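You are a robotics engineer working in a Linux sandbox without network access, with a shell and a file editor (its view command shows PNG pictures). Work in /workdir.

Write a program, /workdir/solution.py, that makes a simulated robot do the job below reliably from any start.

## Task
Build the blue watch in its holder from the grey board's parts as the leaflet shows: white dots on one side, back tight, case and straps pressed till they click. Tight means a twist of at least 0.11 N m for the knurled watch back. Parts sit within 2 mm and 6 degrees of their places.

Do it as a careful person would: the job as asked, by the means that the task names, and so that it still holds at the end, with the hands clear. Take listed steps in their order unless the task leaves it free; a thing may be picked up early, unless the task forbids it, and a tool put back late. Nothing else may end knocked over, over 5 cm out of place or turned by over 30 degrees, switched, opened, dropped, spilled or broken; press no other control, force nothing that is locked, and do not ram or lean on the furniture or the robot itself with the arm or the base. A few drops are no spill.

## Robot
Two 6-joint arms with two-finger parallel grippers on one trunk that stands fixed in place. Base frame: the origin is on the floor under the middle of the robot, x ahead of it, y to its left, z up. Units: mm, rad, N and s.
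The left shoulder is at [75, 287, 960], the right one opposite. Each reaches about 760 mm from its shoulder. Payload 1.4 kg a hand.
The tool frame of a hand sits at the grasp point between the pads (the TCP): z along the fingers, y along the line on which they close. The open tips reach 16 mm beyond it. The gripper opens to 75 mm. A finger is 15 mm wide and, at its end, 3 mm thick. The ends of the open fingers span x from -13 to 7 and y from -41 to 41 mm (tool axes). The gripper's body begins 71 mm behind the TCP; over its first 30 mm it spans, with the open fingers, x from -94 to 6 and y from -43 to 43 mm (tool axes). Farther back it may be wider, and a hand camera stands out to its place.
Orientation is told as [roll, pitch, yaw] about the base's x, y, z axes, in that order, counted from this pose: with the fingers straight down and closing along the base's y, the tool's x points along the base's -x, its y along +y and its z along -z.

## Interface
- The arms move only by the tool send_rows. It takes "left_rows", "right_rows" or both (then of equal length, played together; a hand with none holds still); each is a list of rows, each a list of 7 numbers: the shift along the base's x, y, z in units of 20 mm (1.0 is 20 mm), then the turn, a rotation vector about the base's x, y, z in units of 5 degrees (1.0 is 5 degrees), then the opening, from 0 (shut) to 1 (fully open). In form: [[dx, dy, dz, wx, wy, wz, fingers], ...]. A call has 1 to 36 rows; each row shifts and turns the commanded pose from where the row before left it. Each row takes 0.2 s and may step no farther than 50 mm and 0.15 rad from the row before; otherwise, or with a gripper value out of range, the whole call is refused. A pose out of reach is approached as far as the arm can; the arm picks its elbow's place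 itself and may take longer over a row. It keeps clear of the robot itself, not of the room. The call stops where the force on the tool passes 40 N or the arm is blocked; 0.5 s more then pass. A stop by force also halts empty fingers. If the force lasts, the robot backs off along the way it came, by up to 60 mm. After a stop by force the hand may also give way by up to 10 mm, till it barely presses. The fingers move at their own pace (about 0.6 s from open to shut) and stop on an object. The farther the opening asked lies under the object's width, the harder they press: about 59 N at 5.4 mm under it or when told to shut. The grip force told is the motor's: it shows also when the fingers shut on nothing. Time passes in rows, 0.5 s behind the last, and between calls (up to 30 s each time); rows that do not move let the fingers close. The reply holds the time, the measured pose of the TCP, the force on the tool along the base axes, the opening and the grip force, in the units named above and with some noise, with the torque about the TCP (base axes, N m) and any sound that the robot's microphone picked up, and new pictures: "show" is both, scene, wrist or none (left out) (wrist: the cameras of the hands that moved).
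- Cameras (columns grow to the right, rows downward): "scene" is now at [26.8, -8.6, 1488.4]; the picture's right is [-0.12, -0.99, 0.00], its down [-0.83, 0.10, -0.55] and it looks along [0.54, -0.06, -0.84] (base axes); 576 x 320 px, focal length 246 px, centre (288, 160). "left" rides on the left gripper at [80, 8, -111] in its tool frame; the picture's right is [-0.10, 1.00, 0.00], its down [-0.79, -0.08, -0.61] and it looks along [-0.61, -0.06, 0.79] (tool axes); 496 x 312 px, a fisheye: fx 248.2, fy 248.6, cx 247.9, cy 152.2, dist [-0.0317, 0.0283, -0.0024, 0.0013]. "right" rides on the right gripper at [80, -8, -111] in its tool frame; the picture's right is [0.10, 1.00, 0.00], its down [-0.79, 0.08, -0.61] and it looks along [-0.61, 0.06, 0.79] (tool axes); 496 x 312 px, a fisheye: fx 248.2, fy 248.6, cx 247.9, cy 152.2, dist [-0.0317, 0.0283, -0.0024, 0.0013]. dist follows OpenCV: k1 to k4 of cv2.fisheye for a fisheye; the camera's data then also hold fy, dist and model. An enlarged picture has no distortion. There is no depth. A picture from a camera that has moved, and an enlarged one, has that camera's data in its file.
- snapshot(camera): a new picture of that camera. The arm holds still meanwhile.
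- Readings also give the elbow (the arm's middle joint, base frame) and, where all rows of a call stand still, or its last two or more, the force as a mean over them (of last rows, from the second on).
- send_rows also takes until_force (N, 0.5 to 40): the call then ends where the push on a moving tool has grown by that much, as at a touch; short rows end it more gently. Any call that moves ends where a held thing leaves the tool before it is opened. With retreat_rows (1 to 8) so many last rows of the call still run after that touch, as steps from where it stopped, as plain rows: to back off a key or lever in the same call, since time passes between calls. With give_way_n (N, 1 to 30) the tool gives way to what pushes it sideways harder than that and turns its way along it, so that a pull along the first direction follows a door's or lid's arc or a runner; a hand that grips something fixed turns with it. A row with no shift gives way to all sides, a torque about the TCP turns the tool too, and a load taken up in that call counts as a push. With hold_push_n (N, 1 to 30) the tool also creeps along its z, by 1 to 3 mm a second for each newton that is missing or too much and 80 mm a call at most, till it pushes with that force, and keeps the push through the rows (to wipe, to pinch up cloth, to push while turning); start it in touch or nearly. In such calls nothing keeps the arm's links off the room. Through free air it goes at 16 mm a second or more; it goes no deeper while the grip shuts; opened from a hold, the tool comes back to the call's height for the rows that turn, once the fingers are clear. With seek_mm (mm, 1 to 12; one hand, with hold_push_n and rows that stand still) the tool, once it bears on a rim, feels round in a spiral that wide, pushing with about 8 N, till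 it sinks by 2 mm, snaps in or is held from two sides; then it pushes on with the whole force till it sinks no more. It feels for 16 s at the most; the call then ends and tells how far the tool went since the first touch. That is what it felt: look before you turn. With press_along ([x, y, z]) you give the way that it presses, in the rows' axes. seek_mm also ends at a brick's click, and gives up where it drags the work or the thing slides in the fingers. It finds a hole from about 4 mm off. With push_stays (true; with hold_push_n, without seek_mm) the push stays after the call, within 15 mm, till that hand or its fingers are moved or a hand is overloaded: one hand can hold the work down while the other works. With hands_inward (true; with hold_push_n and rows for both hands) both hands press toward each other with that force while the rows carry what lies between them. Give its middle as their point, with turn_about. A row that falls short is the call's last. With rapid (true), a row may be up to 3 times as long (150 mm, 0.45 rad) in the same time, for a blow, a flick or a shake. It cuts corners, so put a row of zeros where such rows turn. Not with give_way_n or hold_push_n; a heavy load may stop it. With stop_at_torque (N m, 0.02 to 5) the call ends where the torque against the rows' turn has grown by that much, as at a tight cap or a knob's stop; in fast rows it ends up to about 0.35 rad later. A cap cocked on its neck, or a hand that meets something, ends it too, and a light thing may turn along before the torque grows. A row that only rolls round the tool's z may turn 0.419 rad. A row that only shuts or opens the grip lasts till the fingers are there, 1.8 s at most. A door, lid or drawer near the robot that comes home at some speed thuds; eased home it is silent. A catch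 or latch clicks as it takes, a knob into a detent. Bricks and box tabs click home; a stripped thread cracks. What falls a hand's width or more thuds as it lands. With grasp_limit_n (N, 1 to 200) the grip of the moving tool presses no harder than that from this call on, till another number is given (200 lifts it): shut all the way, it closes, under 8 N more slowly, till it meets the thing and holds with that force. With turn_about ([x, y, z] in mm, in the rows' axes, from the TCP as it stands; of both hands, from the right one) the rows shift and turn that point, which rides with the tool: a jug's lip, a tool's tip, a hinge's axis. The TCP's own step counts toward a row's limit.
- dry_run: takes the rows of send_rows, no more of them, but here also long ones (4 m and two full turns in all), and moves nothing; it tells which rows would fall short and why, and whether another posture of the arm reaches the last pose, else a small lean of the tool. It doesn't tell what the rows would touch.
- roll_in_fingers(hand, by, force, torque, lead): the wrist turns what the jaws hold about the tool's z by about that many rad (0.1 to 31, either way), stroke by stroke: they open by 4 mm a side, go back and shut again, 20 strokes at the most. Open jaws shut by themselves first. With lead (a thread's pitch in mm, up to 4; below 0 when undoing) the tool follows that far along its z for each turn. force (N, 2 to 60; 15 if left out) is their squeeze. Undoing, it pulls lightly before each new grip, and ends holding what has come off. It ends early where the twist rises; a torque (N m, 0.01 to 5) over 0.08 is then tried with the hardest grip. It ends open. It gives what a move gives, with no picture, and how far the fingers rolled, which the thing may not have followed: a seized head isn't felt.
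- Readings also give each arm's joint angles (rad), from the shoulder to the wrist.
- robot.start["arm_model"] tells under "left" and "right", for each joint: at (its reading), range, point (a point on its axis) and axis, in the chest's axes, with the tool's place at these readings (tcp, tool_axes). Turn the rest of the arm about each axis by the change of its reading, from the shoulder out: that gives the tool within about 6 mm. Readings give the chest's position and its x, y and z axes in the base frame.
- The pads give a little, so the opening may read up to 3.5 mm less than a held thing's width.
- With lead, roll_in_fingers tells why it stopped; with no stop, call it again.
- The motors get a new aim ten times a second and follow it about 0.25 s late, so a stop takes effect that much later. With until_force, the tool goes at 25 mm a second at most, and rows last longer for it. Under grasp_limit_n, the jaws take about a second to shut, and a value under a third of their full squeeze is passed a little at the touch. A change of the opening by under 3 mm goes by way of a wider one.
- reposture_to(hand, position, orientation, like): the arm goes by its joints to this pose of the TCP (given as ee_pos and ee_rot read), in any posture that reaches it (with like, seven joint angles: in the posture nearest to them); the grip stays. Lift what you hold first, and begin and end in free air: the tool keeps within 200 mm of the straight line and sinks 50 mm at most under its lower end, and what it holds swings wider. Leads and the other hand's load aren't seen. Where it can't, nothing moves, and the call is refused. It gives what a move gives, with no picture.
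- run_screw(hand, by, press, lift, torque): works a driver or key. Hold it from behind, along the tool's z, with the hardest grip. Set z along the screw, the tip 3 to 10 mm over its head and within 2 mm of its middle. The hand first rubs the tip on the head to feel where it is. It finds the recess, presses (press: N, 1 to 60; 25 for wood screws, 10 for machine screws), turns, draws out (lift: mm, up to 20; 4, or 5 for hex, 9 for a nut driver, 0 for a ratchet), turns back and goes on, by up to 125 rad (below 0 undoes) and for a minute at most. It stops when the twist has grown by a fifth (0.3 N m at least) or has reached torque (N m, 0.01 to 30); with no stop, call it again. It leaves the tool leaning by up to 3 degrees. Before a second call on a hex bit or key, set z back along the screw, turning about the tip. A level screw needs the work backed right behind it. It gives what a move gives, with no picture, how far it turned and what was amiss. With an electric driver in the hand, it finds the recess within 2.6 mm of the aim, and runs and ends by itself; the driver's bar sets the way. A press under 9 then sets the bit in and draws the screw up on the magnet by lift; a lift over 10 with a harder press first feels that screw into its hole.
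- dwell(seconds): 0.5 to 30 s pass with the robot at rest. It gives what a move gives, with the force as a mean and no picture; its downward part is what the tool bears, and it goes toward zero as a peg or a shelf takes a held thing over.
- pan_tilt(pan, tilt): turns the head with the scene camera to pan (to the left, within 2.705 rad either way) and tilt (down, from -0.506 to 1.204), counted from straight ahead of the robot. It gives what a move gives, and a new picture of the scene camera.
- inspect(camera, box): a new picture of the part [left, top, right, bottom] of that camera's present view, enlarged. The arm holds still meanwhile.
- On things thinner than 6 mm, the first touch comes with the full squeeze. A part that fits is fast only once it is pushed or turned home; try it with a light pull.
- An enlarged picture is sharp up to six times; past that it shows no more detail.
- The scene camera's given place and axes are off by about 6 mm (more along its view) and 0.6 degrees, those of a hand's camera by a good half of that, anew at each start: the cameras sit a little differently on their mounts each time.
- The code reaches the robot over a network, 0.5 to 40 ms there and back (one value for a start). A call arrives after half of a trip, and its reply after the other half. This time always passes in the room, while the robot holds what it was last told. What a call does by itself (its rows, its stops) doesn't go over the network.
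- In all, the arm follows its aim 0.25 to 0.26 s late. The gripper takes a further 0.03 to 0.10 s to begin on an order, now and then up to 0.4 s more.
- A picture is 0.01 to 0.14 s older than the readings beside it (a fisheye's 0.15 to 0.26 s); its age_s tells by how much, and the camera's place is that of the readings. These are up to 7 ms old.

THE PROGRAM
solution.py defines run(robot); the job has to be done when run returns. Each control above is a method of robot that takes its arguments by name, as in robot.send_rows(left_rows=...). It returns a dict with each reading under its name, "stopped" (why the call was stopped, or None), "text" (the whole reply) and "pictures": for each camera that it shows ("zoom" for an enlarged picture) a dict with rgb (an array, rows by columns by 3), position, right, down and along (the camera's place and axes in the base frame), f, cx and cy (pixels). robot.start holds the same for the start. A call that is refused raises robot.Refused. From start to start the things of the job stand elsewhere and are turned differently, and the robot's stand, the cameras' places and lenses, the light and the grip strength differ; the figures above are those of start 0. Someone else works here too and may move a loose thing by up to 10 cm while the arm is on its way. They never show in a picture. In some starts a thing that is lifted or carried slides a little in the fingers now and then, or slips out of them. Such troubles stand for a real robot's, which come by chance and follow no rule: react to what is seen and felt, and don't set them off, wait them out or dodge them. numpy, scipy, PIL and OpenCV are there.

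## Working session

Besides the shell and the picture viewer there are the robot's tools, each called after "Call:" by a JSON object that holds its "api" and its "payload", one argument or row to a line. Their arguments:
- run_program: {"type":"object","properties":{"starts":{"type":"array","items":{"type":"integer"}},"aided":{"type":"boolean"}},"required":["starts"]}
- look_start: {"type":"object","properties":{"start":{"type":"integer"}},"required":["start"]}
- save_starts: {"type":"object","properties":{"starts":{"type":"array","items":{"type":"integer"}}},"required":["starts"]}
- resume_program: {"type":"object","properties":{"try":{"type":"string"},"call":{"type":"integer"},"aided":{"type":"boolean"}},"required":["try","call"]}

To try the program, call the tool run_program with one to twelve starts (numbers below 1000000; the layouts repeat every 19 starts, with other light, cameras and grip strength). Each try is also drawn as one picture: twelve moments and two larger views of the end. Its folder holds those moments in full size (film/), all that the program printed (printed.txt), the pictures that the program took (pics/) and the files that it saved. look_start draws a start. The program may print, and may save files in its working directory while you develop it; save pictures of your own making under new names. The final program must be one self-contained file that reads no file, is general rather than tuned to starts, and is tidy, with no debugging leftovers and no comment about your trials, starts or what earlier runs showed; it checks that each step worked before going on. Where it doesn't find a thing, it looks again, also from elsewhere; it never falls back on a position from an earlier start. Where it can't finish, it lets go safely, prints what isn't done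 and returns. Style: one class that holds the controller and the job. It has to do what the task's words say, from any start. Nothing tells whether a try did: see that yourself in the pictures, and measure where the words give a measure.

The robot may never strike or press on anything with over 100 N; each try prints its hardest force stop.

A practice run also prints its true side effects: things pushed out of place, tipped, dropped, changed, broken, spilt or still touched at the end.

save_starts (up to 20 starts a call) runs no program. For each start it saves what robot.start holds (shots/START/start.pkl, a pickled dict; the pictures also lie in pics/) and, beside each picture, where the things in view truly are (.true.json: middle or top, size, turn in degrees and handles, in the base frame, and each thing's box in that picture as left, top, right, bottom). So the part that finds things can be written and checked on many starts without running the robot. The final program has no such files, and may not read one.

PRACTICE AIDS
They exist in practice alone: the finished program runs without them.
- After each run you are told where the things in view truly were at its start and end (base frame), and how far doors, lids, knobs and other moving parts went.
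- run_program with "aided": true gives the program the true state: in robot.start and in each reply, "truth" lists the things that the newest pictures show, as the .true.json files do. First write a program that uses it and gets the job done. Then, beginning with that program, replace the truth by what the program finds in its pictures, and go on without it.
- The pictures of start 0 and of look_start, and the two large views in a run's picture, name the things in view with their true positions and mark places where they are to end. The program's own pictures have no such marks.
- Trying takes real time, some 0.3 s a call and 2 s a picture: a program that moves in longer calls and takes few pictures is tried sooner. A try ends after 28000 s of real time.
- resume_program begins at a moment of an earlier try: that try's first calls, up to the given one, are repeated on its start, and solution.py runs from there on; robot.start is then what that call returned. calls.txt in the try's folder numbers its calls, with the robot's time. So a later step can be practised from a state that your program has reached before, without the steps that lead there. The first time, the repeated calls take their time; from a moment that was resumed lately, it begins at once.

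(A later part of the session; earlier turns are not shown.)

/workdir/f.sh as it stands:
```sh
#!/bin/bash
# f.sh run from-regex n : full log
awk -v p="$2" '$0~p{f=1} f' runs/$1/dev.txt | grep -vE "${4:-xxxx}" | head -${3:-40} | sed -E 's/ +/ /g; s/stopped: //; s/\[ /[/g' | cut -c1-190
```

Call:
{"api": "run_program", "payload": {
  "starts": [0,4,12,3,5,6,8,14],
  "aided": true
}}

```text
start 0: the program ran to its end; ended at 1386 s after 873 calls; force stops 0; side effects: none; picture: runs/038_start0/film.png
truly, at the start (base frame, mm): orange bezel middle [578.0, -78.0, 797.0], turned -100.0 degrees; round display board middle [549.0, -245.0, 798.0], turned -100.0 degrees; blue watch case middle [421.0, -99.0, 792.0], turned 133.0 degrees; knurled watch back middle [499.0, -140.0, 798.0], turned -100.0 degrees; buckle strap middle [485.0, -223.0, 797.0], turned -100.0 degrees; holed strap middle [443.0, -168.0, 797.0], turned 80.0 degrees; watch kit board middle [509.0, -152.0, 787.0], turned -100.0 degrees; watch holder middle [460.0, 160.0, 793.0], turned -90.0 degrees; watch leaflet middle [629.0, 238.0, 913.0], turned -84.0 degrees; case back middle [680.0, -270.0, 785.0], turned -90.0 degrees; circuit board middle [685.0, -205.0, 790.0], turned -55.0 degrees; open watch head middle [685.0, -205.0, 789.0], turned -90.0 degrees; smudged case back middle [680.0, -318.0, 785.0], turned -90.0 degrees; circuit board middle [690.0, -150.0, 790.0], turned -90.0 degrees; open watch head middle [690.0, -150.0, 789.0], turned -90.0 degrees
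truly, at the end (base frame, mm): orange bezel middle [460.0, 159.0, 798.0], turned 15.0 degrees; round display board middle [461.0, 159.0, 802.0], turned -91.0 degrees; blue watch case middle [460.0, 159.0, 803.0], turned -90.0 degrees; knurled watch back middle [460.0, 159.0, 810.0], turned -32.0 degrees; buckle strap middle [459.0, 93.0, 806.0], turned -92.0 degrees; holed strap middle [460.0, 238.0, 806.0], turned -90.0 degrees; watch holder middle [460.0, 160.0, 793.0], turned -90.0 degrees
truly, parts that move: top gift box lid turns from 0 (shut) to 150 (open) degrees: -0 at the start, -0 to -0 on the way, -0 at the end; press ram slides from 0 (shut) to 42 (open) mm: 0 at the start, 0 to 0 on the way, 0 at the end; press lever turns from 0 (shut) to 90 (open) degrees: -0 at the start, -0 to -0 on the way, -0 at the end
The watch is built.

start 4: the program ran to its end; ended at 1583 s after 1035 calls; force stops 0; side effects: none; picture: runs/038_start4/film.png
truly, at the start (base frame, mm): orange bezel middle [494.0, -42.0, 797.0], turned -80.0 degrees; round display board middle [522.0, -210.0, 798.0], turned -80.0 degrees; yellow retaining ring middle [428.0, -53.0, 797.0], turned -80.0 degrees; blue watch case middle [362.0, -53.0, 792.0], turned 144.0 degrees; knurled watch back middle [440.0, -127.0, 798.0], turned -80.0 degrees; buckle strap middle [454.0, -211.0, 797.0], turned -80.0 degrees; holed strap middle [397.0, -172.0, 797.0], turned 100.0 degrees; watch kit board middle [454.0, -135.0, 787.0], turned -80.0 degrees; watch holder middle [410.0, 210.0, 793.0], turned -90.0 degrees; case back middle [630.0, -220.0, 785.0], turned -90.0 degrees; smudged case back middle [630.0, -268.0, 785.0], turned -90.0 degrees; circuit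 board middle [635.0, -155.0, 790.0], turned -55.0 degrees; open watch head middle [635.0, -155.0, 789.0], turned -90.0 degrees; circuit board middle [640.0, -100.0, 790.0], turned -90.0 degrees; open watch head middle [640.0, -100.0, 789.0], turned -90.0 degrees; soldering mat middle [685.0, -175.0, 782.0], turned -90.0 degrees
truly, at the end (base frame, mm): orange bezel middle [410.0, 210.0, 798.0], turned -135.0 degrees; yellow retaining ring middle [410.0, 210.0, 804.0], turned -103.0 degrees; blue watch case middle [410.0, 210.0, 803.0], turned -89.0 degrees; knurled watch back middle [410.0, 210.0, 810.0], turned -105.0 degrees; buckle strap middle [411.0, 143.0, 806.0], turned -88.0 degrees; holed strap middle [410.0, 289.0, 806.0], turned -91.0 degrees; watch holder middle [410.0, 210.0, 793.0], turned -90.0 degrees; watch leaflet middle [606.0, 335.0, 913.0], turned -81.0 degrees
truly, parts that move: top gift box lid turns from 0 (shut) to 150 (open) degrees: -0 at the start, -0 to -0 on the way, -0 at the end; press ram slides from 0 (shut) to 42 (open) mm: 0 at the start, 0 to 0 on the way, 0 at the end; test jig power switch slides from 0 (shut) to 12 (open) mm: 0 at the start, 0 to 0 on the way, 0 at the end
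Looking again, since the display does not go home.
The watch is built.

start 12: the program ran to its end; ended at 764 s after 432 calls; force stops 0; side effects: none; picture: runs/038_start12/film.png
truly, at the start (base frame, mm): orange bezel middle [559.0, -183.0, 797.0], turned -88.0 degrees; round display board middle [566.0, -352.0, 798.0], turned -88.0 degrees; blue watch case middle [602.0, -545.0, 786.0], turned -176.0 degrees; knurled watch back middle [495.0, -260.0, 798.0], turned -88.0 degrees; buckle strap middle [498.0, -344.0, 797.0], turned -88.0 degrees; holed strap middle [446.0, -299.0, 797.0], turned 92.0 degrees; watch holder middle [460.0, 10.0, 793.0], turned -90.0 degrees; watch kit board middle [507.0, -270.0, 787.0], turned -88.0 degrees; watch leaflet middle [659.0, 137.0, 913.0], turned -98.0 degrees
truly, at the end (base frame, mm): round display board middle [428.0, 153.0, 784.0], turned -44.0 degrees; blue watch case middle [460.0, 10.0, 803.0], turned -90.0 degrees; knurled watch back middle [445.0, -261.0, 802.0], turned 148.0 degrees; buckle strap middle [496.0, -346.0, 797.0], turned -87.0 degrees; holed strap middle [442.0, -300.0, 797.0], turned 96.0 degrees; circuit board middle [685.0, -355.0, 790.0], turned -55.0 degrees; open watch head middle [685.0, -355.0, 789.0], turned -90.0 degrees; case back middle [680.0, -420.0, 785.0], turned -90.0 degrees; circuit board middle [690.0, -300.0, 790.0], turned -90.0 degrees; open watch head middle [690.0, -300.0, 789.0], turned -90.0 degrees; watch kit board middle [504.0, -271.0, 787.0], turned -87.0 degrees; soldering mat middle [735.0, -375.0, 782.0], turned -90.0 degrees; circuit board middle [775.0, -320.0, 787.0], turned -90.0 degrees; circuit board middle [780.0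, -380.0, 787.0], turned -70.0 degrees; antistatic brush middle [719.0, -225.0, 786.0], turned 0.0 degrees; solder reel middle [868.0, -304.0, 793.0], turned -90.0 degrees
truly, parts that move: test jig power switch slides from 0 (shut) to 12 (open) mm: 0 at the start, 0 to 0 on the way, 0 at the end; top gift box lid turns from 0 (shut) to 150 (open) degrees: -0 at the start, -0 to -0 on the way, -0 at the end; press ram slides from 0 (shut) to 42 (open) mm: 0 at the start, 0 to 0 on the way, 0 at the end; test jig test button slides from 0 (shut) to 2 (open) mm: -0 at the start, -0 to -0 on the way, -0 at the end
Looking again, since the left hand missed the display.
Looking again, since the right hand missed the display.
Looking again, since the right hand missed the display.
dev abort

start 3: the program ran to its end; ended at 1801 s after 1271 calls; force stops 0; side effects: none; picture: runs/038_start3/film.png
truly, at the start (base frame, mm): orange bezel middle [563.0, -102.0, 797.0], turned -95.0 degrees; round display board middle [549.0, -272.0, 798.0], turned -95.0 degrees; yellow retaining ring middle [495.0, -97.0, 798.0], turned -95.0 degrees; blue watch case middle [458.0, -87.0, 795.0], turned 5.0 degrees; knurled watch back middle [490.0, -172.0, 798.0], turned -95.0 degrees; buckle strap middle [483.0, -256.0, 797.0], turned -95.0 degrees; holed strap middle [437.0, -205.0, 797.0], turned 85.0 degrees; watch holder middle [460.0, 160.0, 793.0], turned -90.0 degrees; watch kit board middle [501.0, -183.0, 787.0], turned -95.0 degrees
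truly, at the end (base frame, mm): round display board middle [460.0, 161.0, 802.0], turned -102.0 degrees; blue watch case middle [460.0, 161.0, 803.0], turned -89.0 degrees; knurled watch back middle [460.0, 161.0, 810.0], turned 5.0 degrees; buckle strap middle [461.0, 95.0, 806.0], turned -89.0 degrees; holed strap middle [459.0, 240.0, 806.0], turned -89.0 degrees; watch holder middle [460.0, 160.0, 793.0], turned -90.0 degrees; watch leaflet middle [653.0, 296.0, 913.0], turned -90.0 degrees
truly, parts that move: bottom gift box lid turns from 0 (shut) to 150 (open) degrees: -0 at the start, -0 to -0 on the way, -0 at the end; top gift box lid turns from 0 (shut) to 150 (open) degrees: -0 at the start, -0 to -0 on the way, -0 at the end
The watch is built.

start 5: the program ran to its end; ended at 1996 s after 1361 calls; force stops 0; side effects: none; picture: runs/038_start5/film.png
truly, at the start (base frame, mm): orange bezel middle [557.0, -149.0, 797.0], turned -90.0 degrees; round display board middle [556.0, -319.0, 798.0], turned -90.0 degrees; yellow retaining ring middle [490.0, -148.0, 797.0], turned -90.0 degrees; blue watch case middle [414.0, -341.0, 792.0], turned 103.0 degrees; knurled watch back middle [489.0, -223.0, 798.0], turned -90.0 degrees; buckle strap middle [489.0, -307.0, 797.0], turned -90.0 degrees; holed strap middle [439.0, -260.0, 797.0], turned 90.0 degrees; watch holder middle [460.0, 110.0, 793.0], turned -90.0 degrees; watch kit board middle [501.0, -233.0, 787.0], turned -90.0 degrees; watch leaflet middle [671.0, 178.0, 913.0], turned -95.0 degrees
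truly, at the end (base frame, mm): round display board middle [459.0, 111.0, 802.0], turned -90.0 degrees; blue watch case middle [460.0, 110.0, 803.0], turned -90.0 degrees; knurled watch back middle [460.0, 110.0, 810.0], turned -11.0 degrees; buckle strap middle [460.0, 44.0, 806.0], turned -89.0 degrees; holed strap middle [390.0, 18.0, 783.0], turned -82.0 degrees; watch holder middle [460.0, 110.0, 793.0], turned -90.0 degrees; watch kit board middle [501.0, -233.0, 787.0], turned -91.0 degrees; watch leaflet middle [671.0, 178.0, 913.0], turned -95.0 degrees; circuit board middle [690.0, -200.0, 790.0], turned -90.0 degrees; open watch head middle [690.0, -200.0, 789.0], turned -90.0 degrees; antistatic brush middle [719.0, -125.0, 786.0], turned 0.0 degrees; circuit board middle [685.0, -255.0, 790.0], turned -55.0 degrees; open watch head middle [685.0, -255.0, 789.0], turned -90.0 degrees; case back middle [680.0, -320.0, 785.0], turned -90.0 degrees; soldering mat middle [735.0, -275.0, 782.0], turned -90.0 degrees; circuit board middle [775.0, -220.0, 787.0], turned -90.0 degrees
truly, parts that move: bottom gift box lid turns from 0 (shut) to 150 (open) degrees: -0 at the start, -0 to -0 on the way, -0 at the end; top gift box lid turns from 0 (shut) to 150 (open) degrees: -0 at the start, -0 to -0 on the way, -0 at the end
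Looking again, since the display does not go home.
Looking again, since the holed strap slipped out of the left hand.
Looking again, since the left arm was stopped in row 2 (left hand): the held thing left the tool; the commanded pose is now the measured one.
dev abort

start 6: the program ran to its end; ended at 936 s after 592 calls; force stops 0; side effects: none; picture: runs/038_start6/film.png
truly, at the start (base frame, mm): orange bezel middle [528.0, -136.0, 797.0], turned -90.0 degrees; round display board middle [529.0, -306.0, 798.0], turned -90.0 degrees; yellow retaining ring middle [461.0, -137.0, 797.0], turned -90.0 degrees; blue watch case middle [463.0, -427.0, 786.0], turned 135.0 degrees; knurled watch back middle [462.0, -212.0, 798.0], turned -90.0 degrees; buckle strap middle [462.0, -296.0, 797.0], turned -90.0 degrees; holed strap middle [412.0, -249.0, 797.0], turned 90.0 degrees; watch holder middle [410.0, 60.0, 793.0], turned -90.0 degrees; watch leaflet middle [623.0, 175.0, 913.0], turned -88.0 degrees; watch kit board middle [474.0, -222.0, 787.0], turned -90.0 degrees
truly, at the end (base frame, mm): orange bezel middle [505.0, 58.0, 783.0], turned 56.0 degrees; round display board middle [424.0, 59.0, 799.0], turned -88.0 degrees; yellow retaining ring middle [461.0, -137.0, 797.0], turned -90.0 degrees; blue watch case middle [505.0, 58.0, 788.0], turned 69.0 degrees; knurled watch back middle [462.0, -212.0, 798.0], turned -90.0 degrees; buckle strap middle [462.0, -296.0, 797.0], turned -90.0 degrees; holed strap middle [412.0, -249.0, 797.0], turned 90.0 degrees; watch holder middle [425.0, 59.0, 793.0], turned -90.0 degrees; watch leaflet middle [623.0, 175.0, 913.0], turned -88.0 degrees; watch kit board middle [474.0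, -222.0, 787.0], turned -90.0 degrees; antistatic brush middle [669.0, -175.0, 786.0], turned 0.0 degrees; circuit board middle [640.0, -250.0, 790.0], turned -90.0 degrees; open watch head middle [640.0, -250.0, 789.0], turned -90.0 degrees; circuit board middle [823.0, 41.0, 795.0], turned -90.0 degrees; watch case middle [824.0, 36.0, 786.0], turned 16.0 degrees; circuit board middle [827.0, 85.0, 795.0], turned -90.0 degrees
truly, parts that move: test jig power switch slides from 0 (shut) to 12 (open) mm: 0 at the start, 0 to 0 on the way, 0 at the end; test jig erase button slides from 0 (shut) to 2 (open) mm: -0 at the start, -0 to -0 on the way, -0 at the end; bottom gift box lid turns from 0 (shut) to 150 (open) degrees: -0 at the start, -0 to -0 on the way, -0 at the end; top gift box lid turns from 0 (shut) to 150 (open) degrees: -0 at the start, -0 to -0 on the way, -0 at the end; test jig test button slides from 0 (shut) to 2 (open) mm: -0 at the start, -0 to -0 on the way, -0 at the end
Looking again, since the display does not come to rest over its seat.
Looking again, since the display slipped out of the left hand.
Looking again, since the case has left its seat.
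dev abort

start 8: the program ran to its end; ended at 1233 s after 846 calls; force stops 0; side effects: none; picture: runs/038_start8/film.png
truly, at the start (base frame, mm): orange bezel middle [551.0, 21.0, 797.0], turned -90.0 degrees; round display board middle [552.0, -149.0, 798.0], turned -90.0 degrees; yellow retaining ring middle [484.0, 21.0, 797.0], turned -90.0 degrees; blue watch case middle [545.0, -248.0, 786.0], turned 56.0 degrees; knurled watch back middle [484.0, -54.0, 798.0], turned -90.0 degrees; buckle strap middle [485.0, -138.0, 797.0], turned -90.0 degrees; holed strap middle [435.0, -91.0, 797.0], turned 90.0 degrees; watch holder middle [460.0, 210.0, 793.0], turned -90.0 degrees; watch kit board middle [496.0, -64.0, 787.0], turned -90.0 degrees; watch leaflet middle [646.0, 341.0, 913.0], turned -80.0 degrees
truly, at the end (base frame, mm): orange bezel middle [460.0, 209.0, 798.0], turned -149.0 degrees; round display board middle [460.0, 209.0, 802.0], turned -86.0 degrees; blue watch case middle [460.0, 209.0, 803.0], turned -91.0 degrees; knurled watch back middle [460.0, 209.0, 810.0], turned 45.0 degrees; buckle strap middle [458.0, 143.0, 806.0], turned -92.0 degrees; holed strap middle [461.0, 288.0, 806.0], turned -91.0 degrees; watch holder middle [460.0, 210.0, 793.0], turned -90.0 degrees; watch leaflet middle [646.0, 341.0, 913.0], turned -80.0 degrees
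truly, parts that move: bottom gift box lid turns from 0 (shut) to 150 (open) degrees: -0 at the start, -0 to -0 on the way, -0 at the end; top gift box lid turns from 0 (shut) to 150 (open) degrees: -0 at the start, -0 to -0 on the way, -0 at the end; press ram slides from 0 (shut) to 42 (open) mm: 0 at the start, 0 to 0 on the way, 0 at the end; press lever turns from 0 (shut) to 90 (open) degrees: -0 at the start, -0 to -0 on the way, -0 at the end
The watch is built.

start 14: the program ran to its end; ended at 1218 s after 829 calls; force stops 0; side effects: none; picture: runs/038_start14/film.png
truly, at the start (base frame, mm): orange bezel middle [510.0, 10.0, 797.0], turned -90.0 degrees; round display board middle [510.0, -160.0, 798.0], turned -90.0 degrees; yellow retaining ring middle [443.0, 10.0, 797.0], turned -90.0 degrees; blue watch case middle [341.0, -116.0, 787.0], turned 99.0 degrees; knurled watch back middle [443.0, -65.0, 798.0], turned -90.0 degrees; buckle strap middle [443.0, -149.0, 797.0], turned -90.0 degrees; holed strap middle [393.0, -102.0, 797.0], turned 90.0 degrees; watch holder middle [410.0, 210.0, 793.0], turned -90.0 degrees; watch kit board middle [455.0, -75.0, 787.0], turned -90.0 degrees; watch leaflet middle [594.0, 310.0, 913.0], turned -91.0 degrees
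truly, at the end (base frame, mm): orange bezel middle [410.0, 210.0, 798.0], turned -135.0 degrees; round display board middle [409.0, 210.0, 802.0], turned -87.0 degrees; blue watch case middle [410.0, 210.0, 803.0], turned -90.0 degrees; knurled watch back middle [410.0, 210.0, 810.0], turned 48.0 degrees; buckle strap middle [408.0, 144.0, 806.0], turned -92.0 degrees; holed strap middle [410.0, 289.0, 806.0], turned -91.0 degrees; watch holder middle [410.0, 210.0, 793.0], turned -90.0 degrees; watch leaflet middle [594.0, 310.0, 913.0], turned -91.0 degrees
truly, parts that move: bottom gift box lid turns from 0 (shut) to 150 (open) degrees: -0 at the start, -0 to -0 on the way, -0 at the end; press ram slides from 0 (shut) to 42 (open) mm: 0 at the start, 0 to 0 on the way, 0 at the end; press lever turns from 0 (shut) to 90 (open) degrees: -0 at the start, -0 to -0 on the way, -0 at the end
The watch is built.
```

```bash
cd /workdir
for s in 0 4 3 5 8 14; do echo == $s; grep -E "turned|twist|stop_at|torque|RESULT.*|^examine (display|back)" runs/038_start$s/dev.txt | awk '/examine display/{f=1} f' | grep -vE "^examine" | sed -E 's/ +/ /g; s/\.0//g' | cut -c1-200 | head -32; done
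```

```text
== 0
 RESULT False [ 0.1 0.1 0.2 0.2 -0.4 2.3] true (284, [460, 160, 802], -87, 0)
 RESULT True [-0.3 0.2 0.2 0.1 -0.4 1.5] true (326, [459, 161, 802], -88, 0)
 RESULT True [-0.3 0. 0.1 0.2 0.2 -0. ] true (424, [459, 160, 804], -61, 0)
 RESULT True [ 0.1 -0.1 1. -0.1 -0.2 -0. ] true (507, [460, 161, 811], 148, 0)
 twist [02, 06, 08] 40.1 59.1
 turned 190 {'holder': ([460, 160, 793], -90, 0), 'case': ([460, 160, 803], -91, 0), 'display': ([460, 160, 802], -89, 0), 'back': ([460, 160, 811], -41, 0)}
 twist [01, 08, 07] 40.3 58.9
 turned 190 {'holder': ([460, 160, 793], -90, 0), 'case': ([460, 160, 803], -91, 0), 'display': ([460, 160, 802], -90, 0), 'back': ([460, 160, 810], 130, 0)}
 twist [-02, 03, 03] 40.2 59.2
 call 562 send_rows t=939.5 stopped: stopped in row 30 (left hand): the torque grew by the amount asked; the commanded pose is now the measured one {'stopped in row 30 (left hand)': 'the torque grew b
 turned 162 {'holder': ([460, 160, 793], -90, 0), 'case': ([460, 159, 803], -90, 0), 'display': ([460, 160, 802], -90, 0), 'back': ([460, 159, 810], -32, 0)}
 twist [-01, 02, 03] 40.3 59.1
 call 587 send_rows t=971 stopped: stopped in row 4 (left hand): the torque grew by the amount asked; the commanded pose is now the measured one {'stopped in row 4 (left hand)': 'the torque grew by th
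 turned 1 {'holder': ([460, 160, 793], -90, 0), 'case': ([460, 159, 803], -91, 0), 'display': ([461, 159, 802], -92, 0), 'back': ([460, 159, 810], -32, 0)}
 RESULT True [ 0. -0. -0.1 -0.2 -0.2 -0. ] true (600, [460, 159, 810], -32, 0)
 RESULT True [ 0.1 0.7 1.2 0. 0.2 -1.7] true (702, [458, 94, 807], -93, 0)
 RESULT True [ 0. 0. 2. -0.4 -0.3 -0.5] true (839, [461, 238, 806], -90, 1)
== 4
 RESULT False [-0.3 -0.1 1.4 4.4 -2.8 2. ] true (279, [410, 210, 803], -87, 5)
 RESULT False [-0.2 -0.1 1.4 4.5 -3. 2. ] true (317, [409, 209, 803], -87, 5)
 RESULT False [-0.3 -0.1 1.3 4.6 -2.9 2. ] true (356, [409, 209, 803], -88, 5)
 RESULT False [-0.3 -0.1 1.4 4.5 -3. 2.1] true (401, [409, 209, 803], -88, 5)
 RESULT False [-0.3 -0.1 1.3 4.5 -3.1 2.3] true (443, [409, 209, 803], -88, 5)
 RESULT False [-0.3 -0.1 1.3 4.5 -3. 2.3] true (489, [409, 209, 803], -87, 5)
 RESULT False [-0.3 -0.1 1.4 4.3 -3. 2.5] true (525, [409, 209, 803], -87, 5)
 RESULT True [-0.5 -0.1 0.3 0.7 -0.1 1.2] true (578, [409, 209, 802], -88, 0)
 RESULT True [-0.2 0.2 0.1 0.2 0.2 -0. ] true (618, [409, 210, 804], -104, 0)
 RESULT True [0.1 0.4 1.7 0.8 0.4 0. ] true (705, [410, 210, 811], 74, 0)
 twist [-02, 03, 04] 40.3 56.9
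 turned 190 {'holder': ([410, 210, 793], -90, 0), 'case': ([410, 209, 803], -91, 0), 'display': ([410, 209, 802], -89, 0), 'back': ([410, 209, 811], -115, 0)}
 twist [-09, 04, 07] 40.1 57.5
 turned 190 {'holder': ([410, 210, 793], -90, 0), 'case': ([410, 209, 803], -90, 0), 'display': ([410, 209, 802], -89, 0), 'back': ([410, 209, 810], 56, 0)}
 twist [-02, 0, 0] 40.2 57.1
 call 759 send_rows t=1170 stopped: stopped in row 29 (left hand): the torque grew by the amount asked; the commanded pose is now the measured one {'stopped in row 29 (left hand)': 'the torque grew by
 turned 154 {'holder': ([410, 210, 793], -90, 0), 'case': ([410, 209, 803], -90, 0), 'display': ([410, 209, 802], -89, 0), 'back': ([410, 209, 810], -98, 0)}
 twist [-01, 01, -0.17] 40.3 57
 call 775 send_rows t=1193.2 stopped: stopped in row 4 (left hand): the torque grew by the amount asked; the commanded pose is now the measured one {'stopped in row 4 (left hand)': 'the torque grew by
 turned 5 {'holder': ([410, 210, 793], -90, 0), 'case': ([410, 210, 803], -89, 0), 'display': ([410, 209, 802], -87, 0), 'back': ([410, 210, 810], -105, 0)}
 RESULT True [ 0.1 -0. -0. -0.2 -0.3 -0. ] true (788, [410, 210, 810], -105, 0)
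 RESULT True [-0.2 0.2 1.5 0.7 -0.1 0.8] true (896, [411, 143, 807], -88, 0)
 RESULT True [ 0. 0.1 1.6 -0.8 -0.7 -1.4] true (1016, [411, 289, 806], -91, 1)
== 3
 RESULT False [ 0.1 -0.4 1.5 6.3 -1.6 -3.6] true (293, [460, 160, 803], -103, 5)
 RESULT True [ 0.1 -0.3 0.5 0.3 -0.4 0.5] true (334, [460, 160, 803], -103, 5)
 RESULT False [ 0.1 0.3 1.1 4.5 -2. -0. ] true (440, [460, 161, 805], 32, 5)
 RESULT False [ 0.1 0.3 1. 4.4 -2. -0. ] true (487, [460, 161, 805], 32, 5)
 RESULT False [ 0.3 0.3 1. 4.3 -1.2 -0.1] true (541, [460, 160, 805], 32, 4)
 RESULT False [ 0.3 0.2 1. 4.2 -1. -0.1] true (590, [460, 159, 805], 33, 4)
 RESULT False [ 0.2 0.1 1. 4.3 -0.9 -0.1] true (641, [460, 159, 805], 32, 4)
 RESULT False [ 0.2 0.1 1. 4.3 -0.9 -0.1] true (676, [460, 159, 805], 32, 4)
 RESULT True [ 0.2 0.2 0. 0. -0.1 -0. ] true (727, [460, 160, 804], 32, 0)
 RESULT True [ 0.1 -0.1 1. -0.2 -0.3 -0. ] true (833, [460, 160, 811], 180, 0)
 twist [-01, 08, 05] 40 52.1
 turned 190 {'holder': ([460, 160, 793], -90, 0), 'case': ([460, 160, 803], -91, 0), 'display': ([460, 160, 802], -104, 0), 'back': ([460, 160, 811], -9, 0)}
 twist [-0.1, 05, 02] 39.8 51.4
 turned 190 {'holder': ([460, 160, 793], -90, 0), 'case': ([460, 159, 803], -91, 0), 'display': ([460, 159, 802], -105, 0), 'back': ([460, 159, 810], 162, 0)}
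 twist [01, -02, -01] 40.4 51.8
 call 907 send_rows t=1294.3 stopped: stopped in row 9 (left hand): the torque grew by the amount asked; the commanded pose is now the measured one {'stopped in row 9 (left hand)': 'the torque grew by
 turned 32 {'holder': ([460, 160, 793], -90, 0), 'case': ([460, 160, 803], -91, 0), 'display': ([460, 160, 802], -104, 0), 'back': ([460, 160, 810], 128, 0)}
 twist [-02, 02, -05] 40 51.7
 call 931 send_rows t=1326.4 stopped: stopped in row 20 (left hand): the torque grew by the amount asked; the commanded pose is now the measured one {'stopped in row 20 (left hand)': 'the torque grew 
 turned 98 {'holder': ([460, 160, 793], -90, 0), 'case': ([460, 159, 803], -89, 0), 'display': ([460, 160, 802], -102, 0), 'back': ([460, 159, 810], 30, 0)}
 twist [01, -02, 0] 40.3 52
 call 959 send_rows t=1360.9 stopped: stopped in row 6 (left hand): the torque grew by the amount asked; the commanded pose is now the measured one {'stopped in row 6 (left hand)': 'the torque grew by
 turned 24 {'holder': ([460, 160, 793], -90, 0), 'case': ([460, 159, 803], -90, 0), 'display': ([460, 160, 802], -102, 0), 'back': ([460, 159, 810], 5, 0)}
 RESULT True [ 0.1 -0. -0. -0.1 -0.3 -0. ] true (975, [460, 159, 810], 5, 0)
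 RESULT True [-0. 0.2 1.5 0.8 -0.3 0.2] true (1073, [461, 94, 807], -89, 0)
 RESULT True [-0.4 -0.2 1.7 -0.7 -0.4 0.8] true (1248, [459, 240, 806], -89, 1)
== 5
 RESULT False [-0.1 0.4 1.6 -3.4 2.9 -1.8] true (323, [460, 110, 803], -91, 5)
 RESULT False [-0.2 1. 1.8 -1.5 2.5 -0.9] true (378, [460, 111, 803], -91, 5)
 RESULT False [ 0.1 0.3 1.4 -3.3 2.8 -1.6] true (421, [460, 110, 803], -91, 5)
 RESULT False [ 0.2 0.3 1.3 -3.3 2.8 -1.3] true (467, [461, 110, 803], -90, 5)
 RESULT False [ 0.2 0.2 1.3 -3.4 2.9 -1.4] true (510, [461, 110, 803], -90, 5)
 RESULT False [ 0.1 0.3 1.3 -3.1 2.9 -1.6] true (568, [460, 111, 803], -91, 5)
 RESULT False [ 0.1 0.3 1.3 -3.3 2.9 -1.7] true (617, [460, 111, 803], -91, 5)
 RESULT False [-0.2 0.5 1.6 -3.2 2.8 -1.7] true (681, [460, 111, 803], -91, 5)
 RESULT False [-0.2 0.5 1.6 -3. 2.8 -1.8] true (732, [460, 111, 803], -91, 5)
 RESULT True [ 0.1 0.4 0.3 0.3 -0.5 -0.7] true (775, [460, 111, 802], -90, 0)
 RESULT True [ 0.1 0.2 0.1 0.2 0.1 -0. ] true (874, [460, 111, 804], 12, 0)
 RESULT True [ 0.1 -0.1 1. -0.1 -0.3 0. ] true (976, [460, 110, 811], 166, 0)
 twist [-01, -03, -0.14] 40.6 51.4
 call 993 send_rows t=1449.9 stopped: stopped in row 13 (left hand): the torque grew by the amount asked; the commanded pose is now the measured one {'stopped in row 13 (left hand)': 'the torque grew 
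 turned 57 {'holder': ([460, 110, 793], -90, 0), 'case': ([460, 110, 803], -89, 0), 'display': ([460, 111, 802], -90, 0), 'back': ([460, 110, 811], 108, 0)}
 twist [0, 0, -08] 40.3 51
 call 1010 send_rows t=1472 stopped: stopped in row 7 (left hand): the torque grew by the amount asked; the commanded pose is now the measured one {'stopped in row 7 (left hand)': 'the torque grew by 
 turned 25 {'holder': ([460, 110, 793], -90, 0), 'case': ([460, 110, 803], -89, 0), 'display': ([460, 110, 802], -90, 0), 'back': ([460, 110, 811], 82, 0)}
 RESULT True [ 0.1 0. 0.9 0. -0.2 0. ] true (1025, [460, 110, 811], 82, 0)
 twist [-02, -02, -04] 40.1 51.6
 call 1054 send_rows t=1532 stopped: stopped in row 7 (left hand): the torque grew by the amount asked; the commanded pose is now the measured one {'stopped in row 7 (left hand)': 'the torque grew by 
 turned 21 {'holder': ([460, 110, 793], -90, 0), 'case': ([460, 110, 803], -90, 0), 'display': ([460, 110, 802], -89, 0), 'back': ([460, 110, 811], 60, 0)}
 twist [05, 06, 04] 40 50.7
 turned 190 {'holder': ([460, 110, 793], -90, 0), 'case': ([460, 110, 803], -91, 0), 'display': ([460, 110, 802], -91, 0), 'back': ([460, 110, 811], -129, 0)}
 twist [03, 07, 07] 40.4 51
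 turned 190 {'holder': ([460, 110, 793], -90, 0), 'case': ([460, 109, 803], -91, 0), 'display': ([460, 109, 802], -91, 0), 'back': ([460, 109, 810], 42, 0)}
 twist [-02, -02, -01] 40.5 50.9
 call 1113 send_rows t=1631.9 stopped: stopped in row 11 (left hand): the torque grew by the amount asked; the commanded pose is now the measured one {'stopped in row 11 (left hand)': 'the torque grew
 turned 49 {'holder': ([460, 110, 793], -90, 0), 'case': ([460, 110, 803], -90, 0), 'display': ([460, 110, 802], -91, 0), 'back': ([460, 110, 810], -7, 0)}
 twist [-01, 0, -0.19] 40.2 51.3
 call 1129 send_rows t=1651.8 stopped: stopped in row 4 (left hand): the torque grew by the amount asked; the commanded pose is now the measured one {'stopped in row 4 (left hand)': 'the torque grew b
 turned 3 {'holder': ([460, 110, 793], -90, 0), 'case': ([460, 110, 803], -89, 0), 'display': ([460, 110, 802], -90, 0), 'back': ([460, 110, 810], -11, 0)}
== 8
 RESULT True [-0.4 -0.2 0.2 0.1 -0.2 0.1] true (352, [460, 210, 802], -89, 0)
 RESULT True [ 0. -0. 0.1 0.1 0. -0. ] true (397, [460, 210, 804], -96, 0)
 RESULT True [ 0.1 -0. 1. -0.1 -0.3 0. ] true (452, [460, 210, 811], -134, 0)
 twist [02, 08, 04] 39.9 49.8
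 turned 190 {'holder': ([460, 210, 793], -90, 0), 'case': ([460, 211, 803], -91, 0), 'display': ([460, 211, 802], -89, 0), 'back': ([460, 211, 811], 37, 0)}
 twist [-09, -07, 03] 40.5 49.9
 turned 190 {'holder': ([460, 210, 793], -90, 0), 'case': ([460, 210, 803], -90, 0), 'display': ([460, 210, 802], -86, 0), 'back': ([460, 210, 810], -152, 0)}
 twist [03, -02, -07] 39.9 49.8
 call 523 send_rows t=763.3 stopped: stopped in row 5 (left hand): the torque grew by the amount asked; the commanded pose is now the measured one {'stopped in row 5 (left hand)': 'the torque grew by 
 turned 12 {'holder': ([460, 210, 793], -90, 0), 'case': ([460, 210, 803], -89, 0), 'display': ([460, 210, 802], -86, 0), 'back': ([460, 210, 810], -166, 0)}
 twist [-01, 0, -01] 40.3 49.3
 call 549 send_rows t=799 stopped: stopped in row 27 (left hand): the torque grew by the amount asked; the commanded pose is now the measured one {'stopped in row 27 (left hand)': 'the torque grew by 
 turned 143 {'holder': ([460, 210, 793], -90, 0), 'case': ([460, 210, 803], -90, 0), 'display': ([460, 210, 802], -85, 0), 'back': ([460, 210, 810], 51, 0)}
 twist [01, 01, 02] 40.5 50.2
 call 570 send_rows t=826.6 stopped: stopped in row 4 (left hand): the torque grew by the amount asked; the commanded pose is now the measured one {'stopped in row 4 (left hand)': 'the torque grew by 
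 turned 4 {'holder': ([460, 210, 793], -90, 0), 'case': ([460, 210, 803], -90, 0), 'display': ([459, 210, 802], -85, 0), 'back': ([460, 210, 810], 46, 0)}
 RESULT True [ 0.1 -0.1 -0.1 -0.1 -0.4 0. ] true (583, [460, 210, 810], 46, 0)
 RESULT True [-0. 0.2 1.6 0.4 0.1 -1.7] true (677, [459, 144, 807], -92, 0)
 RESULT True [ 0. 0.2 1.5 0.2 -0.3 -0.4] true (816, [461, 288, 806], -91, 1)
== 14
 RESULT False [0.4 0.3 0.3 0.2 0.1 4.7] true (285, [410, 210, 802], -85, 0)
 RESULT True [-0.2 0.6 0.3 0.4 -0.1 2.3] true (322, [410, 211, 802], -87, 0)
 RESULT True [-0.1 0.4 0.2 0.4 0.2 0. ] true (373, [410, 210, 804], 118, 0)
 RESULT True [ 0.1 -0.1 1. -0.2 -0.3 0. ] true (440, [410, 210, 811], -137, 0)
 twist [-07, -06, 06] 40.2 49.1
 turned 190 {'holder': ([410, 210, 793], -90, 0), 'case': ([410, 210, 803], -91, 0), 'display': ([410, 210, 802], -89, 0), 'back': ([410, 210, 811], 35, 0)}
 twist [-03, 04, 04] 40.6 49.9
 turned 190 {'holder': ([410, 210, 793], -90, 0), 'case': ([410, 210, 803], -90, 0), 'display': ([410, 210, 802], -88, 0), 'back': ([410, 210, 810], -154, 0)}
 twist [01, 0, 02] 40 50.4
 call 516 send_rows t=775.1 stopped: stopped in row 28 (left hand): the torque grew by the amount asked; the commanded pose is now the measured one {'stopped in row 28 (left hand)': 'the torque grew b
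 turned 149 {'holder': ([410, 210, 793], -90, 0), 'case': ([410, 209, 803], -90, 0), 'display': ([410, 210, 802], -87, 0), 'back': ([410, 209, 810], 58, 0)}
 twist [01, -02, 01] 40.4 50.4
 call 539 send_rows t=803.8 stopped: stopped in row 4 (left hand): the torque grew by the amount asked; the commanded pose is now the measured one {'stopped in row 4 (left hand)': 'the torque grew by 
 turned 10 {'holder': ([410, 210, 793], -90, 0), 'case': ([410, 210, 803], -90, 0), 'display': ([410, 210, 802], -87, 0), 'back': ([410, 210, 810], 48, 0)}
 RESULT True [ 0.1 -0.1 -0.1 -0.2 -0.3 0. ] true (552, [410, 210, 810], 48, 0)
 RESULT True [-0.1 0.1 1.4 0.6 0. -2.8] true (665, [408, 143, 807], -93, 0)
 RESULT True [ 0. -0. 2.3 0. 0.4 -0.4] true (812, [410, 289, 806], -91, 1)
```

```bash
cd /workdir && for s in 4 5 3; do echo == $s; ./f.sh 038_start$s 'drop_in display' 400 'search|  fingers|settle|plan|  seen  case|^examine|^press' | awk '/take (left|right) back/{exit} 1' | grep -vE "TRUTH|calibrate|survey|errors|^mount|take|put_down|held" | cut -c1-140 | sed -E 's/@call.*//; s/clicked False//' | awk '/^nudge/{printf "N";next} 1'| head -44; done
```

```text
== 4
drop_in display 
 seen [0.77 -1.29 30.37 0.15 -0.27 0.01] case [-0.01 0.42 0. ] rpy[0. 0. 0.9]
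 seen [-1.21 0.31 13.53 0.12 -0.32 0.23] case [-0.03 0.44 0. ] rpy[0. 0. 0.9]
 seen [-0.15 0.18 12.96 0.25 -0.58 0.03] case [-0.03 0.43 0. ] rpy[0. 0. 0.9]
 release [413.32 210.49 811.15] rpy[0.2 -0.6 0.8] F 1.1
 moved in release [-1.9 0.8 -1.2 0.1 0.4 -0.2]
 RESULT False [-0.3 -0.1 1.4 4.4 -2.8 2. ] true (279, [410.0, 210.0, 803.0], -87.0, 5)
N  F [-0.8, -0.5, 6.7] tip [0.66 0.12 10.49] rpy[-0.4 0.6 -9.4]
  F [2.4, 0.7, 8.2] tip [0.17 -1.79 10.19] rpy[-0.1 0.6 -10.5]
 RESULT False [-0.2 -0.1 1.4 4.5 -3. 2. ] true (317, [409.0, 209.0, 803.0], -87.0, 5)
N  F [-0.2, -0.1, 6.2] tip [-1.21 0.4 10.25] rpy[-0.6 0.9 -9.4]
  F [0.9, 0.3, 7.7] tip [-1.95 -0.96 10.35] rpy[-0.2 0.8 -10.9]
 RESULT False [-0.3 -0.1 1.3 4.6 -2.9 2. ] true (356, [409.0, 209.0, 803.0], -88.0, 5)
N  F [-0.2, -0.6, 7.7] tip [0.38 -0.12 10.45] rpy[-0.3 1. -9.6]
  F [1.3, 0.2, 7.1] tip [-0.56 -1.63 10.45] rpy[0. 0.9 -11. ]
 RESULT False [-0.3 -0.1 1.4 4.5 -3. 2.1] true (401, [409.0, 209.0, 803.0], -88.0, 5)
N  F [0.1, 0.0, 7.4] tip [2.24 -0.87 10.05] rpy[-0.3 0. -9.3]
  F [2.2, 0.3, 9.5] tip [1.65 -2.14 10.05] rpy[0.1 0.1 -10.4]
 RESULT False [-0.3 -0.1 1.3 4.5 -3.1 2.3] true (443, [409.0, 209.0, 803.0], -88.0, 5)
N  F [0.6, -0.2, 7.4] tip [1.14 -0.58 10.58] rpy[-0.8 0.9 -9.6]
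  F [-0.3, 0.5, 7.1] tip [0.23 -1.92 10.28] rpy[-0.7 1.1 -11.2]
 RESULT False [-0.3 -0.1 1.3 4.5 -3. 2.3] true (489, [409.0, 209.0, 803.0], -87.0, 5)
N  F [-0.1, 0.8, 6.2] tip [0.33 -0.15 10.04] rpy[-0.3 0.4 -9.5]
  F [1.6, 0.4, 7.4] tip [-0.21 -1.8 10.14] rpy[-0.1 0.2 -10.6]
 RESULT False [-0.3 -0.1 1.4 4.3 -3. 2.5] true (525, [409.0, 209.0, 803.0], -87.0, 5)
N  F [-0.6, -0.1, 6.5] tip [-0.23 1.09 10.48] rpy[0.4 0.8 -9.7]
  F [2.1, 0.9, 6.9] tip [-0.49 -0.52 8.77] rpy[0.3 0.4 -11.3]
PRINT Looking again, since the display does not go home.
 RESULT True [-0.5 -0.1 0.3 0.7 -0.1 1.2] true (578, [409.0, 209.0, 802.0], -88.0, 0)
drop_in ring 
 seen [1.06 -0.05 23.46 -0.6 -1.36 -0.46] case [-0.38 -0.33 0. ] rpy[0. 0. -0.]
 seen [0.39 -0.03 8.77 -0.31 -0.22 -0.03] case [-0.39 -0.3 0. ] rpy[0. 0. -0.]
 release [413.51 209.35 811.04] rpy[-0.3 -0.2 -0.2] F -0.2
 moved in release [0. -0.1 -0.1 0. -0. -0.1]
 RESULT True [-0.2 0.2 0.1 0.2 0.2 -0. ] true (618, [409.0, 210.0, 804.0], -104.0, 0)
== 5
drop_in display 
 seen [-1.07 -1.6 28.35 -0.81 -0.61 0.62] case [-0.02 0.21 0. ] rpy[0. 0. 0.6]
 seen [0.08 1.29 15.74 0.17 -0.53 0.24] case [-0.07 0.19 0. ] rpy[0. 0. 0.5]
 seen [0.45 0.53 13.1 0. -0.56 1.17] case [-0.04 0.19 0. ] rpy[0. 0. 0.6]
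 seen [0.09 -0.35 12.48 -0.49 -0.67 0.44] case [-0.07 0.19 0. ] rpy[0. 0. 0.4]
 release [462.19 119.53 810.58] rpy[-0.5 -0.7 1.4] F -0.2
 moved in release [0.1 -0.3 -0.6 -0.1 -0.2 0.1]
 RESULT False [-0.1 0.4 1.6 -3.4 2.9 -1.8] true (323, [460.0, 110.0, 803.0], -91.0, 5)
N  F [0.2, -0.2, 7.7] tip [-1.55 -0.85 8.35] rpy[0.2 0.5 -9.8]
  F [-0.3, -0.3, 7.1] tip [-0.96 1.47 8.06] rpy[-0.1 1. -8.6]
 RESULT False [-0.2 1. 1.8 -1.5 2.5 -0.9] true (378, [460.0, 111.0, 803.0], -91.0, 5)
N  F [2.9, -0.1, 6.6] tip [0.7 -1.04 9.03] rpy[-0.5 -0. -10.3]
  F [-2.5, 0.3, 5.5] tip [1.16 0. 9.14] rpy[-0.4 0.5 -10.1]
 RESULT False [0.1 0.3 1.4 -3.3 2.8 -1.6] true (421, [460.0, 110.0, 803.0], -91.0, 5)
N  F [-0.7, 0.4, 6.4] tip [-0.4 0.37 8.28] rpy[-0.3 0.4 -11. ]
  F [-2.0, 0.0, 6.3] tip [0.12 1.55 7.69] rpy[-0.4 1.1 -10.3]
 RESULT False [0.2 0.3 1.3 -3.3 2.8 -1.3] true (467, [461.0, 110.0, 803.0], -90.0, 5)
N  F [0.4, 0.4, 7.1] tip [-1.54 1.04 8.84] rpy[0.7 0.3 -9.5]
  F [-2.8, 0.3, 5.3] tip [-1.38 2.2 8.66] rpy[0.1 1.2 -8.8]
 RESULT False [0.2 0.2 1.3 -3.4 2.9 -1.4] true (510, [461.0, 110.0, 803.0], -90.0, 5)
N  F [-1.4, 0.4, 6.8] tip [2.81 -1.44 9.08] rpy[-0.2 -0.3 -9.1]
  F [-0.9, 0.5, 5.7] tip [3. -0.44 9.09] rpy[-0.3 0.2 -8.4]
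 RESULT False [0.1 0.3 1.3 -3.1 2.9 -1.6] true (568, [460.0, 111.0, 803.0], -91.0, 5)
N  F [-0.8, 0.3, 6.5] tip [-0.06 0.2 8.24] rpy[-0. 0.4 -9.4]
  F [-0.9, -0.8, 7.0] tip [0.23 0.88 7.95] rpy[-0.5 1.1 -8.4]
 RESULT False [0.1 0.3 1.3 -3.3 2.9 -1.7] true (617, [460.0, 111.0, 803.0], -91.0, 5)
N  F [-1.5, 0.1, 6.9] tip [-0.56 0.49 8.7 ] rpy[-0.2 0.2 -9.5]
  F [-1.2, 0.3, 6.1] tip [-0.46 1.64 8.61] rpy[-0.3 0.6 -8.5]
PRINT Looking again, since the display does not go home.
 RESULT False [-0.2 0.5 1.6 -3.2 2.8 -1.7] true (681, [460.0, 111.0, 803.0], -91.0, 5)
N  F [2.0, -0.5, 7.4] tip [1.53 -0.95 8.93] rpy[-0.5 -0. -10.4]
  F [-1.9, 0.3, 6.6] tip [1.44 0.1 8.64] rpy[-0.7 0.4 -9.2]
 RESULT False [-0.2 0.5 1.6 -3. 2.8 -1.8] true (732, [460.0, 111.0, 803.0], -91.0, 5)
N  F [1.2, 0.3, 7.6] tip [-0.42 -0.15 7.9 ] rpy[-0.2 0.1 -10.2]
  F [-0.4, -0.5, 7.2] tip [-0.01 0.37 8.11] rpy[-0.2 0.9 -9.2]
 RESULT True [0.1 0.4 0.3 0.3 -0.5 -0.7] true (775, [460.0, 111.0, 802.0], -90.0, 0)
 release [401.71 -38.77 781.61] rpy[0.1 -0.1 45.1] F 4.1
 moved in release [-1.6 -1.1 -2.9 -0.4 0.5 -0. ]
drop_in ring 
 seen [-2.1 -2.08 20.68 1.23 0.43 -0.24] case [-0.02 0.56 0. ] rpy[0. 0. 0.4]
 seen [-0.14 -0.02 8.75 0.27 -0.31 0.04] case [-0.01 0.66 0. ] rpy[0. 0. 0.4]
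 release [461.96 120.3 811.04] rpy[0.3 -0.3 1. ] F 0.3
 moved in release [-0.1 0.2 -0.1 -0. 0. 0. ]
 RESULT True [0.1 0.2 0.1 0.2 0.1 -0. ] true (874, [460.0, 111.0, 804.0], 12.0, 0)
== 3
drop_in display 
 seen [-0.84 -1.4 25.54 0.37 -1.57 0.76] case [-0.01 0.97 0. ] rpy[0. 0. -0.1]
 seen [0.78 0.74 15.35 -0.19 -1.15 0.38] case [-0.04 1.01 0. ] rpy[0. 0. -0.2]
 seen [0.02 0.12 12.57 -0.34 -0.81 -0.2 ] case [-0.01 1.01 0. ] rpy[0. 0. -0.2]
 release [455.52 161.49 810.95] rpy[-0.3 -0.8 0.1] F 1.0
 moved in release [0.5 -0.4 0.1 -0. -0.1 -0.1]
 RESULT False [0.1 -0.4 1.5 6.3 -1.6 -3.6] true (293, [460.0, 160.0, 803.0], -103.0, 5)
N  F [-0.7, -0.7, 7.2] tip [-1.29 -0.29 7.62] rpy[-0.4 1.1 -9.3]
  F [-0.8, 1.4, 5.9] tip [-1.46 -2.62 7.5 ] rpy[0.1 1.1 -6.4]
 RESULT True [0.1 -0.3 0.5 0.3 -0.4 0.5] true (334, [460.0, 160.0, 803.0], -103.0, 5)
 release [396.69 2.03 782.75] rpy[-0.1 -0.2 30. ] F 4.4
 moved in release [-0.4 -0.5 -2.3 -0.2 0.2 -0. ]
drop_in ring 
 seen [0.69 -1.37 19.39 0.31 0.44 -0.31] case [0.13 0.36 0. ] rpy[0. 0. 0.]
 seen [0.86 -0.41 10.14 0.45 -0.34 0.03] case [0.12 0.34 0. ] rpy[0. 0. -0.1]
 seen [0.05 -0.03 7.16 0.4 0.07 -1.37] case [-0.49 0.56 0. ] rpy[0. 0. 0.]
 release [455.07 160.89 809.68] rpy[0.4 0.1 -0.8] F 0.7
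 moved in release [0.1 -0.1 -0.2 0.1 -0.1 0. ]
 RESULT False [0.1 0.3 1.1 4.5 -2. -0. ] true (440, [460.0, 161.0, 805.0], 32.0, 5)
N  F [-1.0, -1.3, 7.0] tip [0.1 0.86 3.98] rpy[-0.5 0.7 -90.4]
  F [-1.5, -0.2, 7.0] tip [-0.64 -1.3 3.77] rpy[-0.2 1.1 -90.6]
 RESULT False [0.1 0.3 1. 4.4 -2. -0. ] true (487, [460.0, 161.0, 805.0], 32.0, 5)
N  F [-1.7, -0.2, 7.1] tip [0.41 1.52 3.86] rpy[-0.8 1.4 -90.4]
  F [1.1, -0.7, 9.3] tip [-0.21 -0.55 4.05] rpy[-0.4 1.8 -90.6]
 RESULT False [0.3 0.3 1. 4.3 -1.2 -0.1] true (541, [460.0, 160.0, 805.0], 32.0, 4)
N  F [0.7, 0.1, 6.1] tip [-0.48 -0.45 5.47] rpy[-0.4 -0.1 -89.8]
  F [-0.4, 0.3, 6.0] tip [-0.98 -1.89 5.45] rpy[0. 0.5 -89.8]
 RESULT False [0.3 0.2 1. 4.2 -1. -0.1] true (590, [460.0, 159.0, 805.0], 33.0, 4)
N  F [-1.7, 0.9, 6.3] tip [-0.34 0.65 4.13] rpy[-0.9 0.8 -90.7]
  F [-2.0, 0.5, 5.0] tip [-1.44 -1.21 3.83] rpy[-0.7 1.2 -90.8]
 RESULT False [0.2 0.1 1. 4.3 -0.9 -0.1] true (641, [460.0, 159.0, 805.0], 32.0, 4)
N  F [-0.3, 0.5, 7.9] tip [0.36 0.72 3.74] rpy[-0.5 1.3 -90. ]
  F [-1.0, 1.3, 6.7] tip [-0.28 -1.43 3.65] rpy[-0.6 1.8 -90.1]
 RESULT False [0.2 0.1 1. 4.3 -0.9 -0.1] true (676, [460.0, 159.0, 805.0], 32.0, 4)
N  F [-0.6, -0.3, 6.9] tip [-1.94 1.33 4.47] rpy[-0.9 0.8 -90.9]
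  F [-1.8, 0.1, 6.2] tip [-2.55 0.35 4.68] rpy[-0.9 1.2 -91. ]
 RESULT True [0.2 0.2 0. 0. -0.1 -0. ] true (727, [460.0, 160.0, 804.0], 32.0, 0)
```

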